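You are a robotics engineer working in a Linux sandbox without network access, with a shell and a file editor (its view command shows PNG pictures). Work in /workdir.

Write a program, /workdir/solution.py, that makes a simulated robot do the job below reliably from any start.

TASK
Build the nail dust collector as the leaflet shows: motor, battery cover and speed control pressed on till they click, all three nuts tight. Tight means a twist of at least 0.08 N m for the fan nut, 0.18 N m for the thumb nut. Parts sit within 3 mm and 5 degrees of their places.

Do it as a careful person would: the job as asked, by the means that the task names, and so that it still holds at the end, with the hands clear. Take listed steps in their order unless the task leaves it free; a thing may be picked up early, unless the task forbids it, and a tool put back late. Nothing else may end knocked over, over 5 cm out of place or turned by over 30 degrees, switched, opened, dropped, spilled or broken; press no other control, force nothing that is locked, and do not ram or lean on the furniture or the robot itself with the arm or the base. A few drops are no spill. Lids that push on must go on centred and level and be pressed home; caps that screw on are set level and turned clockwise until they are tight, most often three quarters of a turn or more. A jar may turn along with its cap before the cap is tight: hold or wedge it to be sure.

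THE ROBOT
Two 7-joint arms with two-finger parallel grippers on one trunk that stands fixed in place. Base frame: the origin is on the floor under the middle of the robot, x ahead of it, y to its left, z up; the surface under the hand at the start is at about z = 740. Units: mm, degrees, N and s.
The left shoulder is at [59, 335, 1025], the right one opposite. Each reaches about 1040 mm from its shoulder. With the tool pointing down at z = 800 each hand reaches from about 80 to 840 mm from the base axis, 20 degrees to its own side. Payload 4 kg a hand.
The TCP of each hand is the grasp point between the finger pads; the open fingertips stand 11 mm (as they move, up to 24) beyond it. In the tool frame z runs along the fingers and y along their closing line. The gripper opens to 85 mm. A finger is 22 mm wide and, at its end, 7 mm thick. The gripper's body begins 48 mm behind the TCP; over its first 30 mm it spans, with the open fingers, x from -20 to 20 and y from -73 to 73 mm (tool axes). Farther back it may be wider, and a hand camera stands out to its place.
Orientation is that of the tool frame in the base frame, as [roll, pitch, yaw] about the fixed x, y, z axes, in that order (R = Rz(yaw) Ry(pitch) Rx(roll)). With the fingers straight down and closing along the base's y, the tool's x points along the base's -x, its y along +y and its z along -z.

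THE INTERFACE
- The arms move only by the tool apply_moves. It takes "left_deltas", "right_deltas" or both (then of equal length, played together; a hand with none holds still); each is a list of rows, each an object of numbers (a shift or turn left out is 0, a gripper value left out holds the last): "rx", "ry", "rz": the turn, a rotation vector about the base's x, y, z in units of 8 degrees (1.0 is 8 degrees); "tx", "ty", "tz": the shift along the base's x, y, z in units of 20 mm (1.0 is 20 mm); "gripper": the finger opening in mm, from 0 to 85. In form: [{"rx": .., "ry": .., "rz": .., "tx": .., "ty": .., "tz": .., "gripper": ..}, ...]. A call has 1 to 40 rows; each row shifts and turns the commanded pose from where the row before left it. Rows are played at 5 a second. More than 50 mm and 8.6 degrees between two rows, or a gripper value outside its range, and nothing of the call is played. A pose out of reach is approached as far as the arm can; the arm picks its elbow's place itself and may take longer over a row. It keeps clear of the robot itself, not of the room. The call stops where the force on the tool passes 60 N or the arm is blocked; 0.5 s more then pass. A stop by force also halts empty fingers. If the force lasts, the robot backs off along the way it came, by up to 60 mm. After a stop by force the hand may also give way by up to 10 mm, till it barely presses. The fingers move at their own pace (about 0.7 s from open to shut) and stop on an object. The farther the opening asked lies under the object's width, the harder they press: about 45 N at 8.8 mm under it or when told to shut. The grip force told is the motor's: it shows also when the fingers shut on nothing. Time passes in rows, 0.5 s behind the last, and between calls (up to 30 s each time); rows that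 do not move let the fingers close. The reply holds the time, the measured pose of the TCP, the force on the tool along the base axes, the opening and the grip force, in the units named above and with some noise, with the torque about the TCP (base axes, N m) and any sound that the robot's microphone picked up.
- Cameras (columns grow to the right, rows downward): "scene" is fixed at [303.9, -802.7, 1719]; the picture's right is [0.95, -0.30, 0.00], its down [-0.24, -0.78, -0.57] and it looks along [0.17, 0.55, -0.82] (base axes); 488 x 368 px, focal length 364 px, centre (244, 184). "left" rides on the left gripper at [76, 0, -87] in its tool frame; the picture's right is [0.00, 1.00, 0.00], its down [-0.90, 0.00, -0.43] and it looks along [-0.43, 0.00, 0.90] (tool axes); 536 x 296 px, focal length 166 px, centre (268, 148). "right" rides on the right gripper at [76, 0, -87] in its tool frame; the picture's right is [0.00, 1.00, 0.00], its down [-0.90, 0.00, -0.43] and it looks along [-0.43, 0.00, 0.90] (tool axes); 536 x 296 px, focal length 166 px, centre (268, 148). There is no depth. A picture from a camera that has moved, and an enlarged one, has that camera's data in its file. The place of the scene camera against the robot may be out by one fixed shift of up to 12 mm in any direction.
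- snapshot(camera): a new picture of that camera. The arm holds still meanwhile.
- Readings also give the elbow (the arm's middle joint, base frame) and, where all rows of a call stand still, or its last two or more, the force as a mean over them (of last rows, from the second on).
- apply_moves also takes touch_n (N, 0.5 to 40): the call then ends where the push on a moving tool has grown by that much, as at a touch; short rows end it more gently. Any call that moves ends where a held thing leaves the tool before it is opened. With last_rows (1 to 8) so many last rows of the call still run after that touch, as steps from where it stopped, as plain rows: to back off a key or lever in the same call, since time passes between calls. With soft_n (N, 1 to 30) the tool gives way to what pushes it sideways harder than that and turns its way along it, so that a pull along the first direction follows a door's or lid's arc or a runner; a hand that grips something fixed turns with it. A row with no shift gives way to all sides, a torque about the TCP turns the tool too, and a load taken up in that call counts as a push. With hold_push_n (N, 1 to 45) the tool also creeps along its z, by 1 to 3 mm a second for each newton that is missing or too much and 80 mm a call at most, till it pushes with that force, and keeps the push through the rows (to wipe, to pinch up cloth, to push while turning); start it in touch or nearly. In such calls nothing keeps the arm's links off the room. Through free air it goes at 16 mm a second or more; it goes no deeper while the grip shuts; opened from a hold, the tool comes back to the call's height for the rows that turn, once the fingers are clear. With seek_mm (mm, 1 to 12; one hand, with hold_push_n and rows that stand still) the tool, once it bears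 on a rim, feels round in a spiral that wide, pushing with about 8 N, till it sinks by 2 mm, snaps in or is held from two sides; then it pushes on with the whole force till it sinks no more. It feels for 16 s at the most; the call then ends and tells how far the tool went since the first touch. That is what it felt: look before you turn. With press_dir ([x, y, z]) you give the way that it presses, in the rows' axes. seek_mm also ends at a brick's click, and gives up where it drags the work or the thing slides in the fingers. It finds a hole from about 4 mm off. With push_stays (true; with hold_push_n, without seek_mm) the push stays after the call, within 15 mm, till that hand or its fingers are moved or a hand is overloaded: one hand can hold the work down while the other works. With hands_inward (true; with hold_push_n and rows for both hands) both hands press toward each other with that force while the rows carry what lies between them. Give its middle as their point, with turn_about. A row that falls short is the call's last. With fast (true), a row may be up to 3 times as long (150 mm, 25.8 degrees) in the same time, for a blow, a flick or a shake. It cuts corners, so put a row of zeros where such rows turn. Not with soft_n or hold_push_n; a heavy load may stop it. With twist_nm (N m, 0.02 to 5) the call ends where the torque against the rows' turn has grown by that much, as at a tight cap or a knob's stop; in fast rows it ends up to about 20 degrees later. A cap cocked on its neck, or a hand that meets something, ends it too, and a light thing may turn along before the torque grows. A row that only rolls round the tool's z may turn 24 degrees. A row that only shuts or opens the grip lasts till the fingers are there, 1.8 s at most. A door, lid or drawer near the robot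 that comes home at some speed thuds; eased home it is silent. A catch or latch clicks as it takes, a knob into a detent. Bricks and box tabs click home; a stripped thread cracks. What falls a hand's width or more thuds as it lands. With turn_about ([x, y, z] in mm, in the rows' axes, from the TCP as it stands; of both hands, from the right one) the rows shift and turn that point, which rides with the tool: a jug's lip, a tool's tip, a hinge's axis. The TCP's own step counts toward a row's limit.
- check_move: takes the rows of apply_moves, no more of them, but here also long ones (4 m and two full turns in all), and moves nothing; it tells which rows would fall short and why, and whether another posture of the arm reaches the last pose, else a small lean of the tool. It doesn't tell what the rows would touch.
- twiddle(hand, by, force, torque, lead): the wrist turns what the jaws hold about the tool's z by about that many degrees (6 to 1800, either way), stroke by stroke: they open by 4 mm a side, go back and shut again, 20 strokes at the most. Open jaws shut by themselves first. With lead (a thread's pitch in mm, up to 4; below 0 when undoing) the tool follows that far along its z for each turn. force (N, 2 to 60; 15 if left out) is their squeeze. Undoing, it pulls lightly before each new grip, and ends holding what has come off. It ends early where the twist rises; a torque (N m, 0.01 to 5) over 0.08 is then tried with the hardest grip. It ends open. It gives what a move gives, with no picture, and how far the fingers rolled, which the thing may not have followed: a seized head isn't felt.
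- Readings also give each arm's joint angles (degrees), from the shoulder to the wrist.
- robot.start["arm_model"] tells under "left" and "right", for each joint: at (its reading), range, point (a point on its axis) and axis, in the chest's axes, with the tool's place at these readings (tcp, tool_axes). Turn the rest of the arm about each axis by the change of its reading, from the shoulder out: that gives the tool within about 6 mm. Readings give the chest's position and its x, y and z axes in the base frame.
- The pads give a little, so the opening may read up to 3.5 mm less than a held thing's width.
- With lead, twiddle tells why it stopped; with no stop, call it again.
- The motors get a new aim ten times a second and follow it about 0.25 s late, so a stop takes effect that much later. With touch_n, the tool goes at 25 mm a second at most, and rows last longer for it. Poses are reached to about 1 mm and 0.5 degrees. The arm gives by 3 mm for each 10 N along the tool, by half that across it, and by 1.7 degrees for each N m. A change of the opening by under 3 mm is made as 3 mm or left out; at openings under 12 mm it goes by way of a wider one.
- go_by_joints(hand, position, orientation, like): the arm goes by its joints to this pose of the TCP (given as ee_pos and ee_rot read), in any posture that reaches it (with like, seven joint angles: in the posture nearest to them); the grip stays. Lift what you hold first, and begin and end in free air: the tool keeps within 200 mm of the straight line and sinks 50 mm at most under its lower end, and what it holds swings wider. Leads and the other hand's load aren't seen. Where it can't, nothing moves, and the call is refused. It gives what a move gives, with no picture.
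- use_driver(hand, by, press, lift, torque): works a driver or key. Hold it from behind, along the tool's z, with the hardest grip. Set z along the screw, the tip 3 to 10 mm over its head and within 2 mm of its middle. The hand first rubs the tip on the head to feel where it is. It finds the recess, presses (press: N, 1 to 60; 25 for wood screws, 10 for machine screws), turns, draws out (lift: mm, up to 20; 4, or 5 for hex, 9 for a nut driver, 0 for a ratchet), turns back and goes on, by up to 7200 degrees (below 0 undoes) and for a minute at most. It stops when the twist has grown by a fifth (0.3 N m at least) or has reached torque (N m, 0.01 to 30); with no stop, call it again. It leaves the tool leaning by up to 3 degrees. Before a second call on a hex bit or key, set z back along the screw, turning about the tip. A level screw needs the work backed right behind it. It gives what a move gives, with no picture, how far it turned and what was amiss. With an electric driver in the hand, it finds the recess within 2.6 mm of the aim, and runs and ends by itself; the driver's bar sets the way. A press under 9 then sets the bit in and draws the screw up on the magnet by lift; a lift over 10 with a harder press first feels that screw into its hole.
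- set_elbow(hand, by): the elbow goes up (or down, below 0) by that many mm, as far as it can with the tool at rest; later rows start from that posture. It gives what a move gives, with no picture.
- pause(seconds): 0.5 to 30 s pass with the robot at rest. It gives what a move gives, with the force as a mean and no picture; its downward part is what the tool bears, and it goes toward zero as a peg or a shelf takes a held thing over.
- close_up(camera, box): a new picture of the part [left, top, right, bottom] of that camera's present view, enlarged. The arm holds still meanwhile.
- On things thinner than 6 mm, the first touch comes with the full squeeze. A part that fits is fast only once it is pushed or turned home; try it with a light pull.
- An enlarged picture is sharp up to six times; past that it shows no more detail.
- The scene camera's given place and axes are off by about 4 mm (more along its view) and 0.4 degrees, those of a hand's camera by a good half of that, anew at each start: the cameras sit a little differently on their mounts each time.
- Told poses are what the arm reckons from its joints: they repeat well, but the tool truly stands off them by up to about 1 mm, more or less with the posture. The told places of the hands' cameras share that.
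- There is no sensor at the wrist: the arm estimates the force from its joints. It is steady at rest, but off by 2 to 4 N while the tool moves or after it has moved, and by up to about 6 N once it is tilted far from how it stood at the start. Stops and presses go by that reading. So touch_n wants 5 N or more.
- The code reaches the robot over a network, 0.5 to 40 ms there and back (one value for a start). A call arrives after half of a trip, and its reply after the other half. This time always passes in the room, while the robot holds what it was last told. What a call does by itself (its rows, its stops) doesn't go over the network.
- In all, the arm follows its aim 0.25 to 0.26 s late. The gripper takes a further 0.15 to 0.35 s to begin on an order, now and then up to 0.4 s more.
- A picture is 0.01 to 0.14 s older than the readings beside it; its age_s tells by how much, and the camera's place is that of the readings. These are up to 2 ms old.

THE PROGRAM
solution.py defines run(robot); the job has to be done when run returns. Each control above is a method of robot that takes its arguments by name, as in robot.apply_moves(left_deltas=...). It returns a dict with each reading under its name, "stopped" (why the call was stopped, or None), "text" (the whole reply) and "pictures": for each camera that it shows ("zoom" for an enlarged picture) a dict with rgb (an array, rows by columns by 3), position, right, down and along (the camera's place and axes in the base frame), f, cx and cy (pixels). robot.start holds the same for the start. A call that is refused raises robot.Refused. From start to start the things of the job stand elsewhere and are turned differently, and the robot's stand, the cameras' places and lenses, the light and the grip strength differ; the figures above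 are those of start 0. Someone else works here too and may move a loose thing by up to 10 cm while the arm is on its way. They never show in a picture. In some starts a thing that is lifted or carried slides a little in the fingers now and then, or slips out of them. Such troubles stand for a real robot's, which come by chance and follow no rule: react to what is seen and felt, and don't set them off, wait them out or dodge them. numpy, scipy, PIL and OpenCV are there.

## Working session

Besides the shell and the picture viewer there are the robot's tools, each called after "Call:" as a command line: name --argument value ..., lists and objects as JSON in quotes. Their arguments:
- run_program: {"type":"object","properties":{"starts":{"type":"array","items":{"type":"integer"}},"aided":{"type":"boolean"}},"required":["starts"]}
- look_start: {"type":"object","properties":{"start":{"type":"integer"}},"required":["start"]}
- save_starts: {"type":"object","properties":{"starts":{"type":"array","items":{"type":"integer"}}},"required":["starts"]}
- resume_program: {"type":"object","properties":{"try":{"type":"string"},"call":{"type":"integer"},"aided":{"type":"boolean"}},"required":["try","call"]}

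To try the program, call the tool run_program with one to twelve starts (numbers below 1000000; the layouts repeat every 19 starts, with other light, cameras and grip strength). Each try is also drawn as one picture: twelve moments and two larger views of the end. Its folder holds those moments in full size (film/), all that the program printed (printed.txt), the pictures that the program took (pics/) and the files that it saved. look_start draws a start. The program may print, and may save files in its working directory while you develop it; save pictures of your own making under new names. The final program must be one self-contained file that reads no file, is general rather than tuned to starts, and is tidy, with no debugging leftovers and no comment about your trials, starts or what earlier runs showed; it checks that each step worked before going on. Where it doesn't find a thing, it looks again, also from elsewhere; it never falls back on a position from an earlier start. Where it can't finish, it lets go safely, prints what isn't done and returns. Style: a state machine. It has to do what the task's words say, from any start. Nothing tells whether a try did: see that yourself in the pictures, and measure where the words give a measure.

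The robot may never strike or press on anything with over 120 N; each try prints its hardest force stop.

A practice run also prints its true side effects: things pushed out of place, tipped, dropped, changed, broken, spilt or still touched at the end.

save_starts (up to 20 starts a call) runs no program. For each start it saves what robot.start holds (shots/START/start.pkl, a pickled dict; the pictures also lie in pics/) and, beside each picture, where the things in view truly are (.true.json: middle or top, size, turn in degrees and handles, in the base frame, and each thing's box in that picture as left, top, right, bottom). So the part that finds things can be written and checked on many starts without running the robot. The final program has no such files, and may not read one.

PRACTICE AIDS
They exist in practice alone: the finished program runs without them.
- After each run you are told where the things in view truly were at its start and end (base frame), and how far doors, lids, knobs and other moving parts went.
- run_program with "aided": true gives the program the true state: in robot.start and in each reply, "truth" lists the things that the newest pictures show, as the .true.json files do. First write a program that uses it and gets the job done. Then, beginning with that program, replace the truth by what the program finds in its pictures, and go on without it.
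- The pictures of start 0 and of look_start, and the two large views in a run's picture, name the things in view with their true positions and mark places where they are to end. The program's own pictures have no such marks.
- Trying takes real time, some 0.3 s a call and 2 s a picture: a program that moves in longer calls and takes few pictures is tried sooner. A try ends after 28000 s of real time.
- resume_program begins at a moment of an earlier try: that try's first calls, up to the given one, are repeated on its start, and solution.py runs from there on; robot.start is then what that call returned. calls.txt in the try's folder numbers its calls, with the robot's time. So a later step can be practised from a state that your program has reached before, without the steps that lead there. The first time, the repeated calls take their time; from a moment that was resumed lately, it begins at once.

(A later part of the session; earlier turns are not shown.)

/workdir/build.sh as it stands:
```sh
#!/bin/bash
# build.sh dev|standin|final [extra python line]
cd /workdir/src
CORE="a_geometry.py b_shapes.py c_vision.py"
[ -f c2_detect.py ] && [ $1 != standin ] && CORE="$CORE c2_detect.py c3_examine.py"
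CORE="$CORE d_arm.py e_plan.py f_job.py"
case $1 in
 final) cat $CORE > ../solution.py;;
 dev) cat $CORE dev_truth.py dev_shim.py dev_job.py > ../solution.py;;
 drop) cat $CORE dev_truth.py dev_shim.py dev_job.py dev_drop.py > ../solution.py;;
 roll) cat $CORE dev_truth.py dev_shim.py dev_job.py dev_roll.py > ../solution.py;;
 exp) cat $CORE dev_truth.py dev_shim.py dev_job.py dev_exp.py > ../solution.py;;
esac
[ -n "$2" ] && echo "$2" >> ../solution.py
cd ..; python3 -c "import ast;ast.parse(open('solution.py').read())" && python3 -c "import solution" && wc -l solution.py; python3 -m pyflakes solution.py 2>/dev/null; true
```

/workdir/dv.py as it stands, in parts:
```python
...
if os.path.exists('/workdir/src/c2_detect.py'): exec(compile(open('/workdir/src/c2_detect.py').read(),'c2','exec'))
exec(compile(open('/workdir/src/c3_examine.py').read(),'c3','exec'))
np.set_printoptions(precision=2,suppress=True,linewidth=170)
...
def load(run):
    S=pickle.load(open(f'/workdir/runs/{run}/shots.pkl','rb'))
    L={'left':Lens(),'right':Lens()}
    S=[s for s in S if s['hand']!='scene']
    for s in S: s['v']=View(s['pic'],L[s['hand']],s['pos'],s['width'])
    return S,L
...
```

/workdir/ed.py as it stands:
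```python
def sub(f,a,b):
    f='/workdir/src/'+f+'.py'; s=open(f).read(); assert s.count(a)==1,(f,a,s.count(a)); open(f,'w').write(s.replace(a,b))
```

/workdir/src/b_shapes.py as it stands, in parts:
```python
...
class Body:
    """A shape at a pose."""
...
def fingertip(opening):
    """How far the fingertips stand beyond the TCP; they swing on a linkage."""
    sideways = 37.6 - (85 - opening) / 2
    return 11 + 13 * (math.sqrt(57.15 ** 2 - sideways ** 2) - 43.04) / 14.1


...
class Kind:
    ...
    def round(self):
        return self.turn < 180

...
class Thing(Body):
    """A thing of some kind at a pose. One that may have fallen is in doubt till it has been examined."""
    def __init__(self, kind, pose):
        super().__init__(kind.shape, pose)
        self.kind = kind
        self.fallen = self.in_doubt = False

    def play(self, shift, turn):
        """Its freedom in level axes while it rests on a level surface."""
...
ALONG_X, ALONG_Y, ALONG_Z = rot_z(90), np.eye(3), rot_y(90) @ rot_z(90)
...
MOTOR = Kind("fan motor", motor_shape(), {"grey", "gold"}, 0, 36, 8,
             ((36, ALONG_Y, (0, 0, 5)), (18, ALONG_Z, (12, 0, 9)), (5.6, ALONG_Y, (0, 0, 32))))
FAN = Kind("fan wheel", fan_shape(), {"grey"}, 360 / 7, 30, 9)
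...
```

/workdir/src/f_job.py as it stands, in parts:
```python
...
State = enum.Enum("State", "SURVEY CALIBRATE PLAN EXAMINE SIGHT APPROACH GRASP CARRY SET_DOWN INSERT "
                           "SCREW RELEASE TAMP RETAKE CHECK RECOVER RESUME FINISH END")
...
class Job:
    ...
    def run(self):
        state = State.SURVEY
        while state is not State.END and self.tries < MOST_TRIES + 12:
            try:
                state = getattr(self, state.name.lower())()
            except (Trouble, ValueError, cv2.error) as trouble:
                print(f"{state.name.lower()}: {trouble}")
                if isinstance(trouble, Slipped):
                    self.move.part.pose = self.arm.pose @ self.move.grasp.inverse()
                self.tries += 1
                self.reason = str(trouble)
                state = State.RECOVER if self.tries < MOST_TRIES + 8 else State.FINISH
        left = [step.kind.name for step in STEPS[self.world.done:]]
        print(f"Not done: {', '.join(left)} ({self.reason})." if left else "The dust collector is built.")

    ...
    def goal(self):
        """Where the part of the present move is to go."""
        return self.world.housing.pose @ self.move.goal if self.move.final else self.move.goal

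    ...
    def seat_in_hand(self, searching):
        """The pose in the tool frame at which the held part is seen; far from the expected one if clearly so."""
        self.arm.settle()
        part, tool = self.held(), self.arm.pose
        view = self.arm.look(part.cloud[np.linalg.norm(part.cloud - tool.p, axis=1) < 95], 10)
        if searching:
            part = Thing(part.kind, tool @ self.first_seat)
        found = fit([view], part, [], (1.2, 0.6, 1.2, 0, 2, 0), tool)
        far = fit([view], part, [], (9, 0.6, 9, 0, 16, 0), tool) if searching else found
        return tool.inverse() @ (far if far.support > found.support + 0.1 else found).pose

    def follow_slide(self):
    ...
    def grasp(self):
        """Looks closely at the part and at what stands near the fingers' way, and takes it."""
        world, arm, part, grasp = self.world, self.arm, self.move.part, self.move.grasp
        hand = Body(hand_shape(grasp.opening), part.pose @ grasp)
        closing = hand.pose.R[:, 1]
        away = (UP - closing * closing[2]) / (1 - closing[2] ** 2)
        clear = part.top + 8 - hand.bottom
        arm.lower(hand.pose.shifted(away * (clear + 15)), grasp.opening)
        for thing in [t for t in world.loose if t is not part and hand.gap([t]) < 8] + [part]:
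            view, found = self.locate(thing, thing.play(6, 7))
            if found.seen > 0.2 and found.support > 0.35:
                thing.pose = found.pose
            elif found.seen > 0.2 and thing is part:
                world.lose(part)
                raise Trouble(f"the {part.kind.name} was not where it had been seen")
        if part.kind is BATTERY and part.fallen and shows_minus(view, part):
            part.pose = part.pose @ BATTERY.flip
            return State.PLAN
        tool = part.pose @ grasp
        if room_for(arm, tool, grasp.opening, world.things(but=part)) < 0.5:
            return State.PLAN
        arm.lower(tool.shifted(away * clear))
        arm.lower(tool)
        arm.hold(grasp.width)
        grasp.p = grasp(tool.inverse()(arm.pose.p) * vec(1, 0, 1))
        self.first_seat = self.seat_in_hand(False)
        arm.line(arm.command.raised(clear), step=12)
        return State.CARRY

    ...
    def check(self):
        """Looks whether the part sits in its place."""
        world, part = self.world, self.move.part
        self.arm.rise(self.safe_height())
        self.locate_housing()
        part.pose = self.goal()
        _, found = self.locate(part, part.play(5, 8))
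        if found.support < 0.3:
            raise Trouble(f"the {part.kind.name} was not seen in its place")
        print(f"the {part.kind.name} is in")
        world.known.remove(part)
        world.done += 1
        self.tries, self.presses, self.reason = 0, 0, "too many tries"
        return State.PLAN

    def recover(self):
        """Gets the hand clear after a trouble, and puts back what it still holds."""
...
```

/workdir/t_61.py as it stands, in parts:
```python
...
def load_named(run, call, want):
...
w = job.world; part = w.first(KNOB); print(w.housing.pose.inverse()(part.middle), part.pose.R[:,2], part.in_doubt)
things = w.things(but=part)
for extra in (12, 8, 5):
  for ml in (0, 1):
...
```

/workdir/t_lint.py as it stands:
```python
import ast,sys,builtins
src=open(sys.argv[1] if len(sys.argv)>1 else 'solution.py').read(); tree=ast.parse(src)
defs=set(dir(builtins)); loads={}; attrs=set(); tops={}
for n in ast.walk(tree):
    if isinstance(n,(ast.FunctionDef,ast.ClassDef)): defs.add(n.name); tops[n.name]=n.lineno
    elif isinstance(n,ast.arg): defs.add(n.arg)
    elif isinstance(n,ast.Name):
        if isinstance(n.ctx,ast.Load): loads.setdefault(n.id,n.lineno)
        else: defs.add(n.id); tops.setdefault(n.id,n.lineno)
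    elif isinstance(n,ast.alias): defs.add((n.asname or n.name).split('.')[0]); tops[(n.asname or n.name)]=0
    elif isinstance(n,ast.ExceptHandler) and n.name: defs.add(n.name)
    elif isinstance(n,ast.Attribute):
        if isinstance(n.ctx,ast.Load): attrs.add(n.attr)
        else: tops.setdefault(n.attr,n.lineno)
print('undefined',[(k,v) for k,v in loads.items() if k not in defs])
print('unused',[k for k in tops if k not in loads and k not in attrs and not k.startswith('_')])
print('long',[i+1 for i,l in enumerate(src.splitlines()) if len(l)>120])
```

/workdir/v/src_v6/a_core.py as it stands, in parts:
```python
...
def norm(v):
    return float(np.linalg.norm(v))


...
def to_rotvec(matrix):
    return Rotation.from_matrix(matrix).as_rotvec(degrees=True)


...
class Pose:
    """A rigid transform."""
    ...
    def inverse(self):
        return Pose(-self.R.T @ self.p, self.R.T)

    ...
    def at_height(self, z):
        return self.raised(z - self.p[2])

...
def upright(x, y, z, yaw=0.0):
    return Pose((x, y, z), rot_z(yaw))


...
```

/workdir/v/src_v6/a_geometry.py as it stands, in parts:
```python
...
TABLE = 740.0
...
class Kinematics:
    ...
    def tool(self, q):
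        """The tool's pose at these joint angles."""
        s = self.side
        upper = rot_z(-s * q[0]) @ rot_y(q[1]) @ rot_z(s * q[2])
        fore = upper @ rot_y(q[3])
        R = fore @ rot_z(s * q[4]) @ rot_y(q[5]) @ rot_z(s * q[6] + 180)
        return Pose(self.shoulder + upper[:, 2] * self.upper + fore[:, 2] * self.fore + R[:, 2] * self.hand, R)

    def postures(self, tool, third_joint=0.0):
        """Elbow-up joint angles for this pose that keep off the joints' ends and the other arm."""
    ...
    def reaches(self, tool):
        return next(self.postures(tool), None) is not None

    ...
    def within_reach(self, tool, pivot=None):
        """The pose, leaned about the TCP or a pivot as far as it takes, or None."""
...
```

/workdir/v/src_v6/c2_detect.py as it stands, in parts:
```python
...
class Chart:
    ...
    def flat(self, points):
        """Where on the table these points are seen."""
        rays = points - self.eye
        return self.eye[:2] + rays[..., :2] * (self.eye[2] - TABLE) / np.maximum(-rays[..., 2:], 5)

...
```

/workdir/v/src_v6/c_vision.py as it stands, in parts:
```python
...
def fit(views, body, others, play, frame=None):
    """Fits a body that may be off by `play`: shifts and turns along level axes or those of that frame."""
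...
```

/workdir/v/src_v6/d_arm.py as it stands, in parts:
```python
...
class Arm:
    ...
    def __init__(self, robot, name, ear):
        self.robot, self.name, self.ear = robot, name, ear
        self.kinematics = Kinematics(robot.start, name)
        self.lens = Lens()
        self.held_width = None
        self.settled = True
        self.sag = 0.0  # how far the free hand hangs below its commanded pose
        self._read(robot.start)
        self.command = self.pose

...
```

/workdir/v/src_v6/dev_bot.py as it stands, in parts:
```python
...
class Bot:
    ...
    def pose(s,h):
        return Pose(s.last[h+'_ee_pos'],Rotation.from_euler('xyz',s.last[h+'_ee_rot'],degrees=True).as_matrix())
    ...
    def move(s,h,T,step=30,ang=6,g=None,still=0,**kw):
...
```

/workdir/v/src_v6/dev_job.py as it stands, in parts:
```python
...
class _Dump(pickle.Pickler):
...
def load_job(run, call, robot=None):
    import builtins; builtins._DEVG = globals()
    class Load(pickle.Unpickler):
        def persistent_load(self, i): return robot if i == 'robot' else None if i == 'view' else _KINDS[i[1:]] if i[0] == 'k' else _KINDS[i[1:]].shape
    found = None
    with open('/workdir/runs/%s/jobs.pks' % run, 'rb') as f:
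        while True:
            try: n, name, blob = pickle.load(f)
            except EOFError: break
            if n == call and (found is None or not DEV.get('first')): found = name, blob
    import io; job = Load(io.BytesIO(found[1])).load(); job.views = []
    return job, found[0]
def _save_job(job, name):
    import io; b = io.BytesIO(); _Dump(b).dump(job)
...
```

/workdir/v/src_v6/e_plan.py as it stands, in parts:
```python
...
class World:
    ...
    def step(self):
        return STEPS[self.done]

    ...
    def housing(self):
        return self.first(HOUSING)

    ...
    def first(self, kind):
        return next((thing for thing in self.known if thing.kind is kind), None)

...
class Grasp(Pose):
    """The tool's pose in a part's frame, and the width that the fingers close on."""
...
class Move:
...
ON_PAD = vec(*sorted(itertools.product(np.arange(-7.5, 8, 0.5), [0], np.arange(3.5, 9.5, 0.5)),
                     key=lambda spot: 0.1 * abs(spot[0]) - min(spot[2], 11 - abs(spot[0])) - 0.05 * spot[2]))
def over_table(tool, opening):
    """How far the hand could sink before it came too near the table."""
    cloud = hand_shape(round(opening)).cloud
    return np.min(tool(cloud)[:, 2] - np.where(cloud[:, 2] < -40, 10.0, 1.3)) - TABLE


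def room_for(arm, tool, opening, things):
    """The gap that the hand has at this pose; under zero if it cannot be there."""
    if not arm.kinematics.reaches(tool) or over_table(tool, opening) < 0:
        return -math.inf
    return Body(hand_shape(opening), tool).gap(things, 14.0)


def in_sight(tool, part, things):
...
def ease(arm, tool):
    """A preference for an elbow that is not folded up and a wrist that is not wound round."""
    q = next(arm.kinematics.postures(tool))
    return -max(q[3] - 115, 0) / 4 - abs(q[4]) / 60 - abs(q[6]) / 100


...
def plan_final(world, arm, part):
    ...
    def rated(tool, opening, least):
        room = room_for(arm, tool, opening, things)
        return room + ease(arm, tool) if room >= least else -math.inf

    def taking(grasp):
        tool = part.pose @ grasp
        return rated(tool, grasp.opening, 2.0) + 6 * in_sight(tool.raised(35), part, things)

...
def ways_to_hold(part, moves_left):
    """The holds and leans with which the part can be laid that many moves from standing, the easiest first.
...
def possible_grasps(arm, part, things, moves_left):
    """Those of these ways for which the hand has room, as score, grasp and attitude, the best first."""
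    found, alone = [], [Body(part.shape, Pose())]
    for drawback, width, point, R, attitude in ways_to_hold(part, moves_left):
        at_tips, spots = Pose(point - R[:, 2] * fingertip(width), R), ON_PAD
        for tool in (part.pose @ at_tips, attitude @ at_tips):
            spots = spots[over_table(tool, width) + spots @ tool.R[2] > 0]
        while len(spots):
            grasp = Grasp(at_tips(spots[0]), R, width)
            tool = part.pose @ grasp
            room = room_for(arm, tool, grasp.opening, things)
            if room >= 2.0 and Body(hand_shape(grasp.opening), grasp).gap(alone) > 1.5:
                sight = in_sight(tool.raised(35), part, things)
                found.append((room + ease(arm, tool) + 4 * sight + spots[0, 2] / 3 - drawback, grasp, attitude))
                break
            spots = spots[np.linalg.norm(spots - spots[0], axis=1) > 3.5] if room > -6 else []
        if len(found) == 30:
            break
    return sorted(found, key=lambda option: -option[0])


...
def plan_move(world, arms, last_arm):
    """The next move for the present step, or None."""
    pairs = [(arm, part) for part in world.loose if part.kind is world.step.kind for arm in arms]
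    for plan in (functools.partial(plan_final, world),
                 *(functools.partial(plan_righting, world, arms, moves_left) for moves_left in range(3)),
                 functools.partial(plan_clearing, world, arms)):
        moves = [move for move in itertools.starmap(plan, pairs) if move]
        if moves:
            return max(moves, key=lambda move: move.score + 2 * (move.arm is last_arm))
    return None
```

```bash
cd /workdir && python3 - <<'EOF'
from ed import sub
sub('f_job', '''        if searching:
            part = Thing(part.kind, tool @ self.first_seat)
        found = fit([view], part, [], (1.2, 0.6, 1.2, 0, 2, 0), tool)
        far = fit([view], part, [], (9, 0.6, 9, 0, 16, 0), tool) if searching else found
        return tool.inverse() @ (far if far.support > found.support + 0.1 else found).pose
''', '''        pose = tool @ self.first_seat if searching else part.pose
        spin = spin_of_fan(view, pose, tool) if part.kind is FAN else Pose()
        part = Thing(part.kind, pose @ spin)
        found = fit([view], part, [], (1.2, 0.6, 1.2, 0, 2, 0), tool)
        far = fit([view], part, [], (9, 0.6, 9, 0, 16, 0), tool) if searching else found
        return tool.inverse() @ (far if far.support > found.support + 0.1 else found).pose @ spin.inverse()
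''')
s = open('src/c3_examine.py').read().rstrip('\n')
s += '''


def spin_of_fan(view, pose, tool):
    """The turn about its axis that the held fan has made from that pose, as its hub rolled onto a flat."""
    fits = (fit([view], Thing(FAN, pose @ upright(0, 0, 0, spin)), [], (0, 0, 6, 0, 0, 10), tool)
            for spin in (-17, 0, 17))
    return upright(0, 0, 0, (pose.inverse() @ max(fits, key=lambda found: found.support).pose).yaw)
'''
open('src/c3_examine.py', 'w').write(s)
sub('b_shapes', '''        self.fallen = self.in_doubt = False
''', '''        self.fallen = self.in_doubt = False
        self.least_room = 2.0  # the gap to other things that the hand keeps when it takes this one
''')
sub('d_arm', '''        self.settled = True
        self.sag''', '''        self.settled = True
        self.failed = []  # the tool's axes in the moves of this step that ended in trouble
        self.sag''')
sub('e_plan', '''    if not arm.kinematics.reaches(tool) or over_table(tool, opening) < 0:
        return -math.inf
''', '''    if not arm.kinematics.reaches(tool) or over_table(tool, opening) < 0:
        return -math.inf
    if not arm.kinematics.within_reach(tool.at_height(TABLE + 200)):
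        return -math.inf
''')
sub('e_plan', '''    """A preference for an elbow that is not folded up and a wrist that is not wound round."""
    q = next(arm.kinematics.postures(tool))
    return -max(q[3] - 115, 0) / 4 - abs(q[4]) / 60 - abs(q[6]) / 100
''', '''    """A preference for an elbow that is not folded up, a wrist that is not wound round, and what has not failed."""
    q = next(arm.kinematics.postures(tool))
    failures = sum(2 + 6 * (norm(to_rotvec(tool.R @ R.T)) < 25) for R in arm.failed)
    return -max(q[3] - 115, 0) / 4 - abs(q[4]) / 60 - abs(q[6]) / 100 - failures
''')
sub('e_plan', "return rated(tool, grasp.opening, 2.0) + 6", "return rated(tool, grasp.opening, part.least_room) + 6")
sub('e_plan', "if room >= 2.0 and Body(", "if room >= part.least_room and Body(")
sub('e_plan', '''    """The next move for the present step, or None."""
    pairs = [(arm, part) for part in world.loose if part.kind is world.step.kind for arm in arms]
    for plan in (functools.partial(plan_final, world),
                 *(functools.partial(plan_righting, world, arms, moves_left) for moves_left in range(3)),
                 functools.partial(plan_clearing, world, arms)):
        moves = [move for move in itertools.starmap(plan, pairs) if move]
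        if moves:
            return max(moves, key=lambda move: move.score + 2 * (move.arm is last_arm))
    return None''', '''    """The next move for the present step, or None; for want of any other, one in which the hand may graze."""
    parts = [part for part in world.loose if part.kind is world.step.kind]
    plans = (functools.partial(plan_final, world),
             *(functools.partial(plan_righting, world, arms, moves_left) for moves_left in range(3)),
             functools.partial(plan_clearing, world, arms))
    for least_room, plan in itertools.product((2.0, -1.0), plans):
        for part in parts:
            part.least_room = least_room
        moves = [move for move in itertools.starmap(plan, itertools.product(arms, parts)) if move]
        if moves:
            return max(moves, key=lambda move: move.score + 2 * (move.arm is last_arm))
    return None''')
sub('f_job', "world.things(but=part)) < 0.5:\n            return State.PLAN", "world.things(but=part)) < part.least_room - 1.5:\n            return State.PLAN")
sub('f_job', '''                    self.move.part.pose = self.arm.pose @ self.move.grasp.inverse()
                self.tries += 1''', '''                    self.move.part.pose = self.arm.pose @ self.move.grasp.inverse()
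                elif self.move:
                    self.move.arm.failed.append((self.move.part.pose @ self.move.grasp).R)
                self.tries += 1''')
sub('f_job', '''        self.tries, self.presses, self.reason = 0, 0, "too many tries"
''', '''        self.tries, self.presses, self.reason = 0, 0, "too many tries"
        for arm in self.arms:
            arm.failed.clear()
''')
sub('dev_job', "job = Load(io.BytesIO(found[1])).load(); job.views = []", "job = Load(io.BytesIO(found[1])).load(); job.views = []\n    for a in job.arms: a.__dict__.setdefault('failed', [])\n    for t in job.world.known: t.__dict__.setdefault('least_room', 2.0)")
EOF
cat >> t_61.py <<'EOF'
t0=time.time(); m = plan_move(w, job.arms, job.arm); print(time.time()-t0, m and (m.arm.name, m.grasp.width, m.goal.p, m.goal.tilt, 180-(m.part.pose@m.grasp).tilt, room_for(m.arm, m.part.pose@m.grasp, m.grasp.opening, things)))
job, name = load_named('047_start59', 1449, 'plan'); m = plan_move(job.world, job.arms, job.arm); print(m.arm.name, m.final)
EOF
sed -i 's/^for extra in (12, 8, 5):/for extra in ():/' t_61.py; python3 t_61.py 472; rm -rf runs/tmp; grep -B2 -A3 "no room" runs/047_start62/log.txt | cut -c1-250; grep -m1 "DISCOVER.*NEW" runs/047_start62/log.txt | cut -c1-100; grep "MOVE" runs/047_start62/log.txt | head -5 | cut -c1-170
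```

```text
plan
[ -93.5 -130.8   12. ] [0.5 0.9 0. ] False
29.693175315856934 None
left True
  99.3   DISCOVER 0.3 ['v0', 'v1', 'v2', 'v3'] NEW speed control(467,-180,t0|e8 t0) cpu 0.3
  99.3 == PLAN @46 0 fan motor
  99.3 !! TROUBLE Trouble there was no room to take the fan motor
  99.3 == RECOVER @46 0 fan motor
  99.3 == PLAN @46 0 fan motor
  99.3 == SURVEY @46 0 fan motor
  34.3   DISCOVER 0.55 ['v0', 'v1', 'v2', 'v3'] NEW housing(636,-114,t0|e4 t0) leaflet(840,-136,t0|-
 165.6   MOVE right fan motor to [523.5  36.7 757.9] from [ 756.7 -100.   757.9] lean 8 > 8 w 18 tilt 90 > 90 cpu 3.1
 243.9   MOVE left fan motor to [462.8 130.3 740. ] from [520.9  35.2 757.8] lean 48 > 42 w 36 tilt 90 > 0 cpu 2.5
 344.0   MOVE right fan motor final from [462.5 130.2 740. ] lean 0 > 0 w 36 tilt 0 > 0 cpu 0.3
 406.5   MOVE right fan wheel to [488.4 204.9 740. ] from [501.  264.9 740. ] lean 8 > 8 w 30 tilt 0 > 0 cpu 3.7
 444.5   MOVE right fan wheel final from [488.4 204.9 740. ] lean 0 > 0 w 30 tilt 0 > 0 cpu 0.2
```

```bash
cd /workdir && python3 - <<'EOF'
s=open('t_61.py').read()
s=s[:s.index('t0=time.time()')]+'''
part.least_room=-1
for arm in job.arms:
    t0=time.time(); g = possible_grasps(arm, part, things, 1); print(arm.name, len(g), time.time()-t0, [(round(x[0],1), x[1].width) for x in g[:4]])
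arm=job.arms[1]; alone=[Body(part.shape, Pose())]; out=[]
for drawback, width, point, R, attitude in ways_to_hold(part, 1):
    if width > 20: continue
    at_tips, spots = Pose(point - R[:, 2] * fingertip(width), R), ON_PAD
    for tool in (part.pose @ at_tips, attitude @ at_tips):
        spots = spots[over_table(tool, width) + spots @ tool.R[2] > 0]
    r=[(round(float(room_for(arm, part.pose @ Grasp(at_tips(s), R, width), round(width+12), things)),1), s.tolist()) for s in spots[::7]]
    if r: out.append((max(r), r[0], round(180-(part.pose@at_tips).tilt), round((part.pose@at_tips).yaw), point.round(1).tolist()))
for o in sorted(out)[-6:]: print(o)
'''
open('t_61b.py','w').write(s)
EOF
python3 t_61b.py 472; rm -rf runs/tmp
```

```text
plan
[ -93.5 -130.8   12. ] [0.5 0.9 0. ] False
left 0 0.5238816738128662 []
right 0 0.949500322341919 []
((-2.1, [0.0, 0.0, 4.5]), (-6.3, [0.0, 0.0, 9.0]), 8, -31, [-3.0, 0.1, 8.2])
((-2.0, [-6.0, 0.0, 4.0]), (-6.5, [0.0, 0.0, 9.0]), 8, -31, [-3.0, 0.1, 8.2])
((-1.4, [7.5, 0.0, 3.5]), (-6.5, [0.0, 0.0, 9.0]), 8, 149, [-3.0, 0.1, 8.2])
((-1.1, [2.5, 0.0, 3.5]), (-6.3, [0.0, 0.0, 9.0]), 8, 149, [-3.0, 0.1, 8.2])
((-0.1, [-4.5, 0.0, 3.5]), (-5.1, [0.0, 0.0, 9.0]), 0, -31, [-3.0, 0.1, 8.2])
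((0.4, [7.5, 0.0, 3.5]), (-5.1, [0.0, 0.0, 9.0]), 0, 149, [-3.0, 0.1, 8.2])
```

```bash
cd /workdir && python3 - <<'EOF'
from ed import sub
sub('e_plan', "spots = spots[np.linalg.norm(spots - spots[0], axis=1) > 3.5] if room > -6 else []", "spots = spots[np.linalg.norm(spots - spots[0], axis=1) > max(part.least_room - room, 2.5)]")
sub('b_shapes', "((25, ALONG_Y, (0, 0, 2.5)), (11, ALONG_Z, (3, 0, 5.5))))", "((25, ALONG_Y, (0, 0, 2.5)), (11, ALONG_Z, (3, 0, 5.5)), (11, ALONG_Z, (9, 0, 5.5))))")
sub('b_shapes', "((24, ALONG_Y, (0, 0, 5)), (16.4, ALONG_Z, (3, 0, 8.2))))", "((24, ALONG_Y, (0, 0, 5)), (16.4, ALONG_Z, (3, 0, 8.2)), (16.4, ALONG_Z, (9, 0, 8.2))))")
EOF
sed -n '/^def knob_shape/,/^def /p;/^def nut_shape/,/^def /p' src/b_shapes.py; python3 t_61.py 472; rm -rf runs/tmp
```

```text
def nut_shape(height, collar):
    shape = Shape(2.0).cylinder(12.5, collar, height)
    if collar:
        shape.prism(ring(6.8, 16), 0, collar).circle(6.8, 0)
    return shape.circle(12.35, height).circle(3.5, height).circle(12.5, collar + 0.2).circle(3.5, 0)


def battery_shape():
def knob_shape():
    return Shape(2.0).cylinder(12, 0, 16.4).circle(11.3, 16.4).circle(12, 0.2).circle(3.5, 0)


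def filter_shape():
plan
[ -93.5 -130.8   12. ] [0.5 0.9 0. ] False
22.946357011795044 ('right', 16.4, array([482.4,  42.5, 752. ]), 90.0, 0.0, -0.581929924795304)
left True
```

```bash
cd /workdir && python3 - <<'EOF'
s=open('t_61.py').read()
s=s[:s.index("job, name = load_named")]+'''
job, name = load_named('047_start62', 46, 'plan'); w=job.world; p=w.first(MOTOR); print(p.middle, p.pose.R[:,2], w.housing.pose.p)
t0=time.time(); m = plan_move(w, job.arms, job.arm); print(time.time()-t0, p.least_room, m and (m.arm.name, m.part.kind.name, m.grasp.width, m.goal.p, m.goal.tilt, 180-(m.part.pose@m.grasp).tilt, room_for(m.arm, m.part.pose@m.grasp, m.grasp.opening, w.things(but=p))))
'''
open('t_62.py','w').write(s)
EOF
python3 t_62.py; rm -rf runs/tmp; grep -E "FIT fan motor|fan motor\(" runs/047_start62/log.txt | head -4 | sed -E 's/.*(fan motor\([^)]*\)).*/\1/' | cut -c1-200; (timeout 560 python3 t_plan.py 0 1 2 3 4 5 6 7 8 9 > /tmp/p1.txt & timeout 560 python3 t_plan.py 10 11 12 13 14 15 16 17 18 > /tmp/p2.txt; wait); cat /tmp/p1.txt /tmp/p2.txt | sed -E 's/ [a-z]{3}[LR]-?[0-9]+(\/[-0-9.]+)?//g' | cut -c1-330
```

```text
[764.9 -82.7 758. ] [0.5 0.8 0. ] [ 639.8 -116.4  740. ]
9.172972917556763 2.0 ('right', 'battery', 18, array([512.8,  55.3, 740. ]), 0.0, 0.0, 5.884779999999999)
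fan motor(754,-101,t90|e4 t90)
fan motor(757,-101,t90|e1 t90)
0 23s [fan motor R lean 8>8 w18 room 14 to 396,20] [fan motor L lean 25>65 w36 room 9 to 582,51]
1 13s [fan motor L lean 42>48 w36 room 14 to 536,441] [battery R lean 8>8 w18 room 14 to 586,-309]
2 9s [fan motor L lean 42>48 w36 room 14 to 400,324]
3 14s [fan motor L lean 0>0 w36 room 14 to 500,-189] [fan motor R lean 42>48 w36 room 14 to 436,242]
4 29s [fan motor L lean 16>16 w18 room 4 to 463,43] [fan motor L lean 36>54 w36 room 14 to 452,25] [battery cover R lean 8>8 w34 room 14 to 752,-525] [grille L lean 0>0 w6 room 14 to 552,175]
5 33s [fan motor R lean 8>8 w18 room 2 to 738,-490] [fan motor R lean 42>48 w36 room 14 to 713,-393] [fan wheel R lean 8>8 w30 room 14 to 488,207] [battery R lean 8>8 w18 room 14 to 688,-368] [battery R lean 30>30 w18 room 13 to 738,-368] [grille L lean 0>0 w6 room 14 to 538,207]
6 10s [fan motor L lean 42>48 w36 room 14 to 446,98]
7 15s [fan motor L lean 42>48 w36 room 14 to 478,199] [battery R lean 8>8 w18 room 14 to 753,-276] [wrist pad R lean 8>8 w43 room 14 to 503,-351]
8 9s [fan motor R lean 48>42 w36 room 2 to 338,-19]
9 8s [fan motor L lean 25>65 w36 room 2 to 445,59]
10 6s [fan motor R lean 30>60 w36 room 14 to 429,98]
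11 14s [fan motor L lean 0>0 w36 room 14 to 441,265] [fan motor L lean 48>42 w36 room 14 to 463,190]
12 8s [fan motor L lean 48>42 w36 room 14 to 512,182]
13 21s [fan motor L lean 0>0 w36 room 14 to 435,199] [fan motor L lean 48>42 w36 room 14 to 454,213] (thumb nut unseen) (thumb nut unseen)
14 12s [fan motor L lean 48>42 w36 room 14 to 471,259] [fan nut R lean 8>8 w25 room 14 to 471,259] [battery cover R lean 8>8 w34 room 14 to 721,-391]
15 10s [fan motor L lean 25>65 w36 room 9 to 435,191]
16 12s [fan motor L lean 36>54 w36 room 14 to 425,166]
17 36s [fan motor L lean 0>0 w18 room 14 to 426,124] [fan motor L lean 42>48 w36 room 14 to 416,105] [battery L lean 8>8 w18 room 14 to 516,280] [filter R lean 0>0 w6 room 14 to 416,280]
18 16s [fan motor R lean 25>65 w36 room 9 to 439,136] [battery R lean 8>8 w18 room 14 to 439,86]
```

```bash
cd /workdir
./build.sh dev "DEV.update(resume=('047_start61', 472), first=True, stop_after=8, limit=5000)"
```

```text
2445 solution.py
```

Call:
resume_program --try "047_start61" --call 472 --aided true

```text
start 61: the program ran to its end; ended at 1118 s after 172 calls; force stops 0; side effects: none; picture: runs/048_start61/film.png
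truly, at the start (base frame, mm): fan wheel middle [457.0, 165.0, 748.0], turned 153.0 degrees; battery middle [680.0, -474.0, 772.0], turned 121.0 degrees; battery middle [479.0, -270.0, 772.0], turned -107.0 degrees; battery middle [741.0, -112.0, 772.0], turned -154.0 degrees; pleated filter middle [596.0, -451.0, 752.0], turned 172.0 degrees; pleated filter middle [460.0, -484.0, 752.0], turned 179.0 degrees; top grille middle [664.0, 182.0, 748.0], turned 4.0 degrees; wrist pad middle [602.0, -623.0, 755.0], turned 66.0 degrees; fan motor middle [771.0, -52.0, 758.0], turned -109.0 degrees; fan nut middle [468.0, -70.0, 746.0], turned 109.0 degrees; battery cover middle [764.0, -503.0, 756.0], turned 89.0 degrees; speed control middle [424.0, -273.0, 748.0], turned -47.0 degrees; thumb nut middle [631.0, -345.0, 746.0], turned -101.0 degrees; thumb nut middle [418.0, -82.0, 746.0], turned -175.0 degrees; collector housing middle [615.0, -151.0, 788.0], turned -90.0 degrees; battery rack middle [705.0, -360.0, 751.0], turned -90.0 degrees
truly, at the end (base frame, mm): fan wheel middle [639.0, -117.0, 772.0], turned 138.0 degrees; battery middle [688.0, -239.0, 777.0], turned 151.0 degrees; battery middle [664.0, -239.0, 777.0], turned -121.0 degrees; pleated filter middle [596.0, -451.0, 752.0], turned 172.0 degrees; pleated filter middle [460.0, -484.0, 752.0], turned 179.0 degrees; top grille middle [664.0, 182.0, 748.0], turned 4.0 degrees; wrist pad middle [602.0, -623.0, 755.0], turned 66.0 degrees; fan motor middle [640.0, -116.0, 768.0], turned 74.0 degrees; fan nut middle [640.0, -116.0, 787.0], turned -87.0 degrees; battery cover middle [664.0, -240.0, 799.0], turned 90.0 degrees; speed control middle [593.0, -240.0, 790.0], turned -159.0 degrees;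 thumb nut middle [631.0, -345.0, 746.0], turned -101.0 degrees; thumb nut middle [418.0, -82.0, 746.0], turned -175.0 degrees
grasp: the hand met something on its way down
the speed control is in
Not done: filter, filter, grille, thumb nut, thumb nut, wrist pad (too many tries).
```

```bash
cd /workdir && ./build.sh final && python3 t_lint.py | tail -30 && wc solution.py && cp -r src v/src_v7
```

```text
2265 solution.py
undefined []
unused ['survey', 'examine', 'approach', 'carry', 'set_down', 'insert', 'screw', 'release', 'tamp', 'retake', 'check', 'recover', 'resume', 'finish']
long []
  2265  11958 102725 solution.py
```

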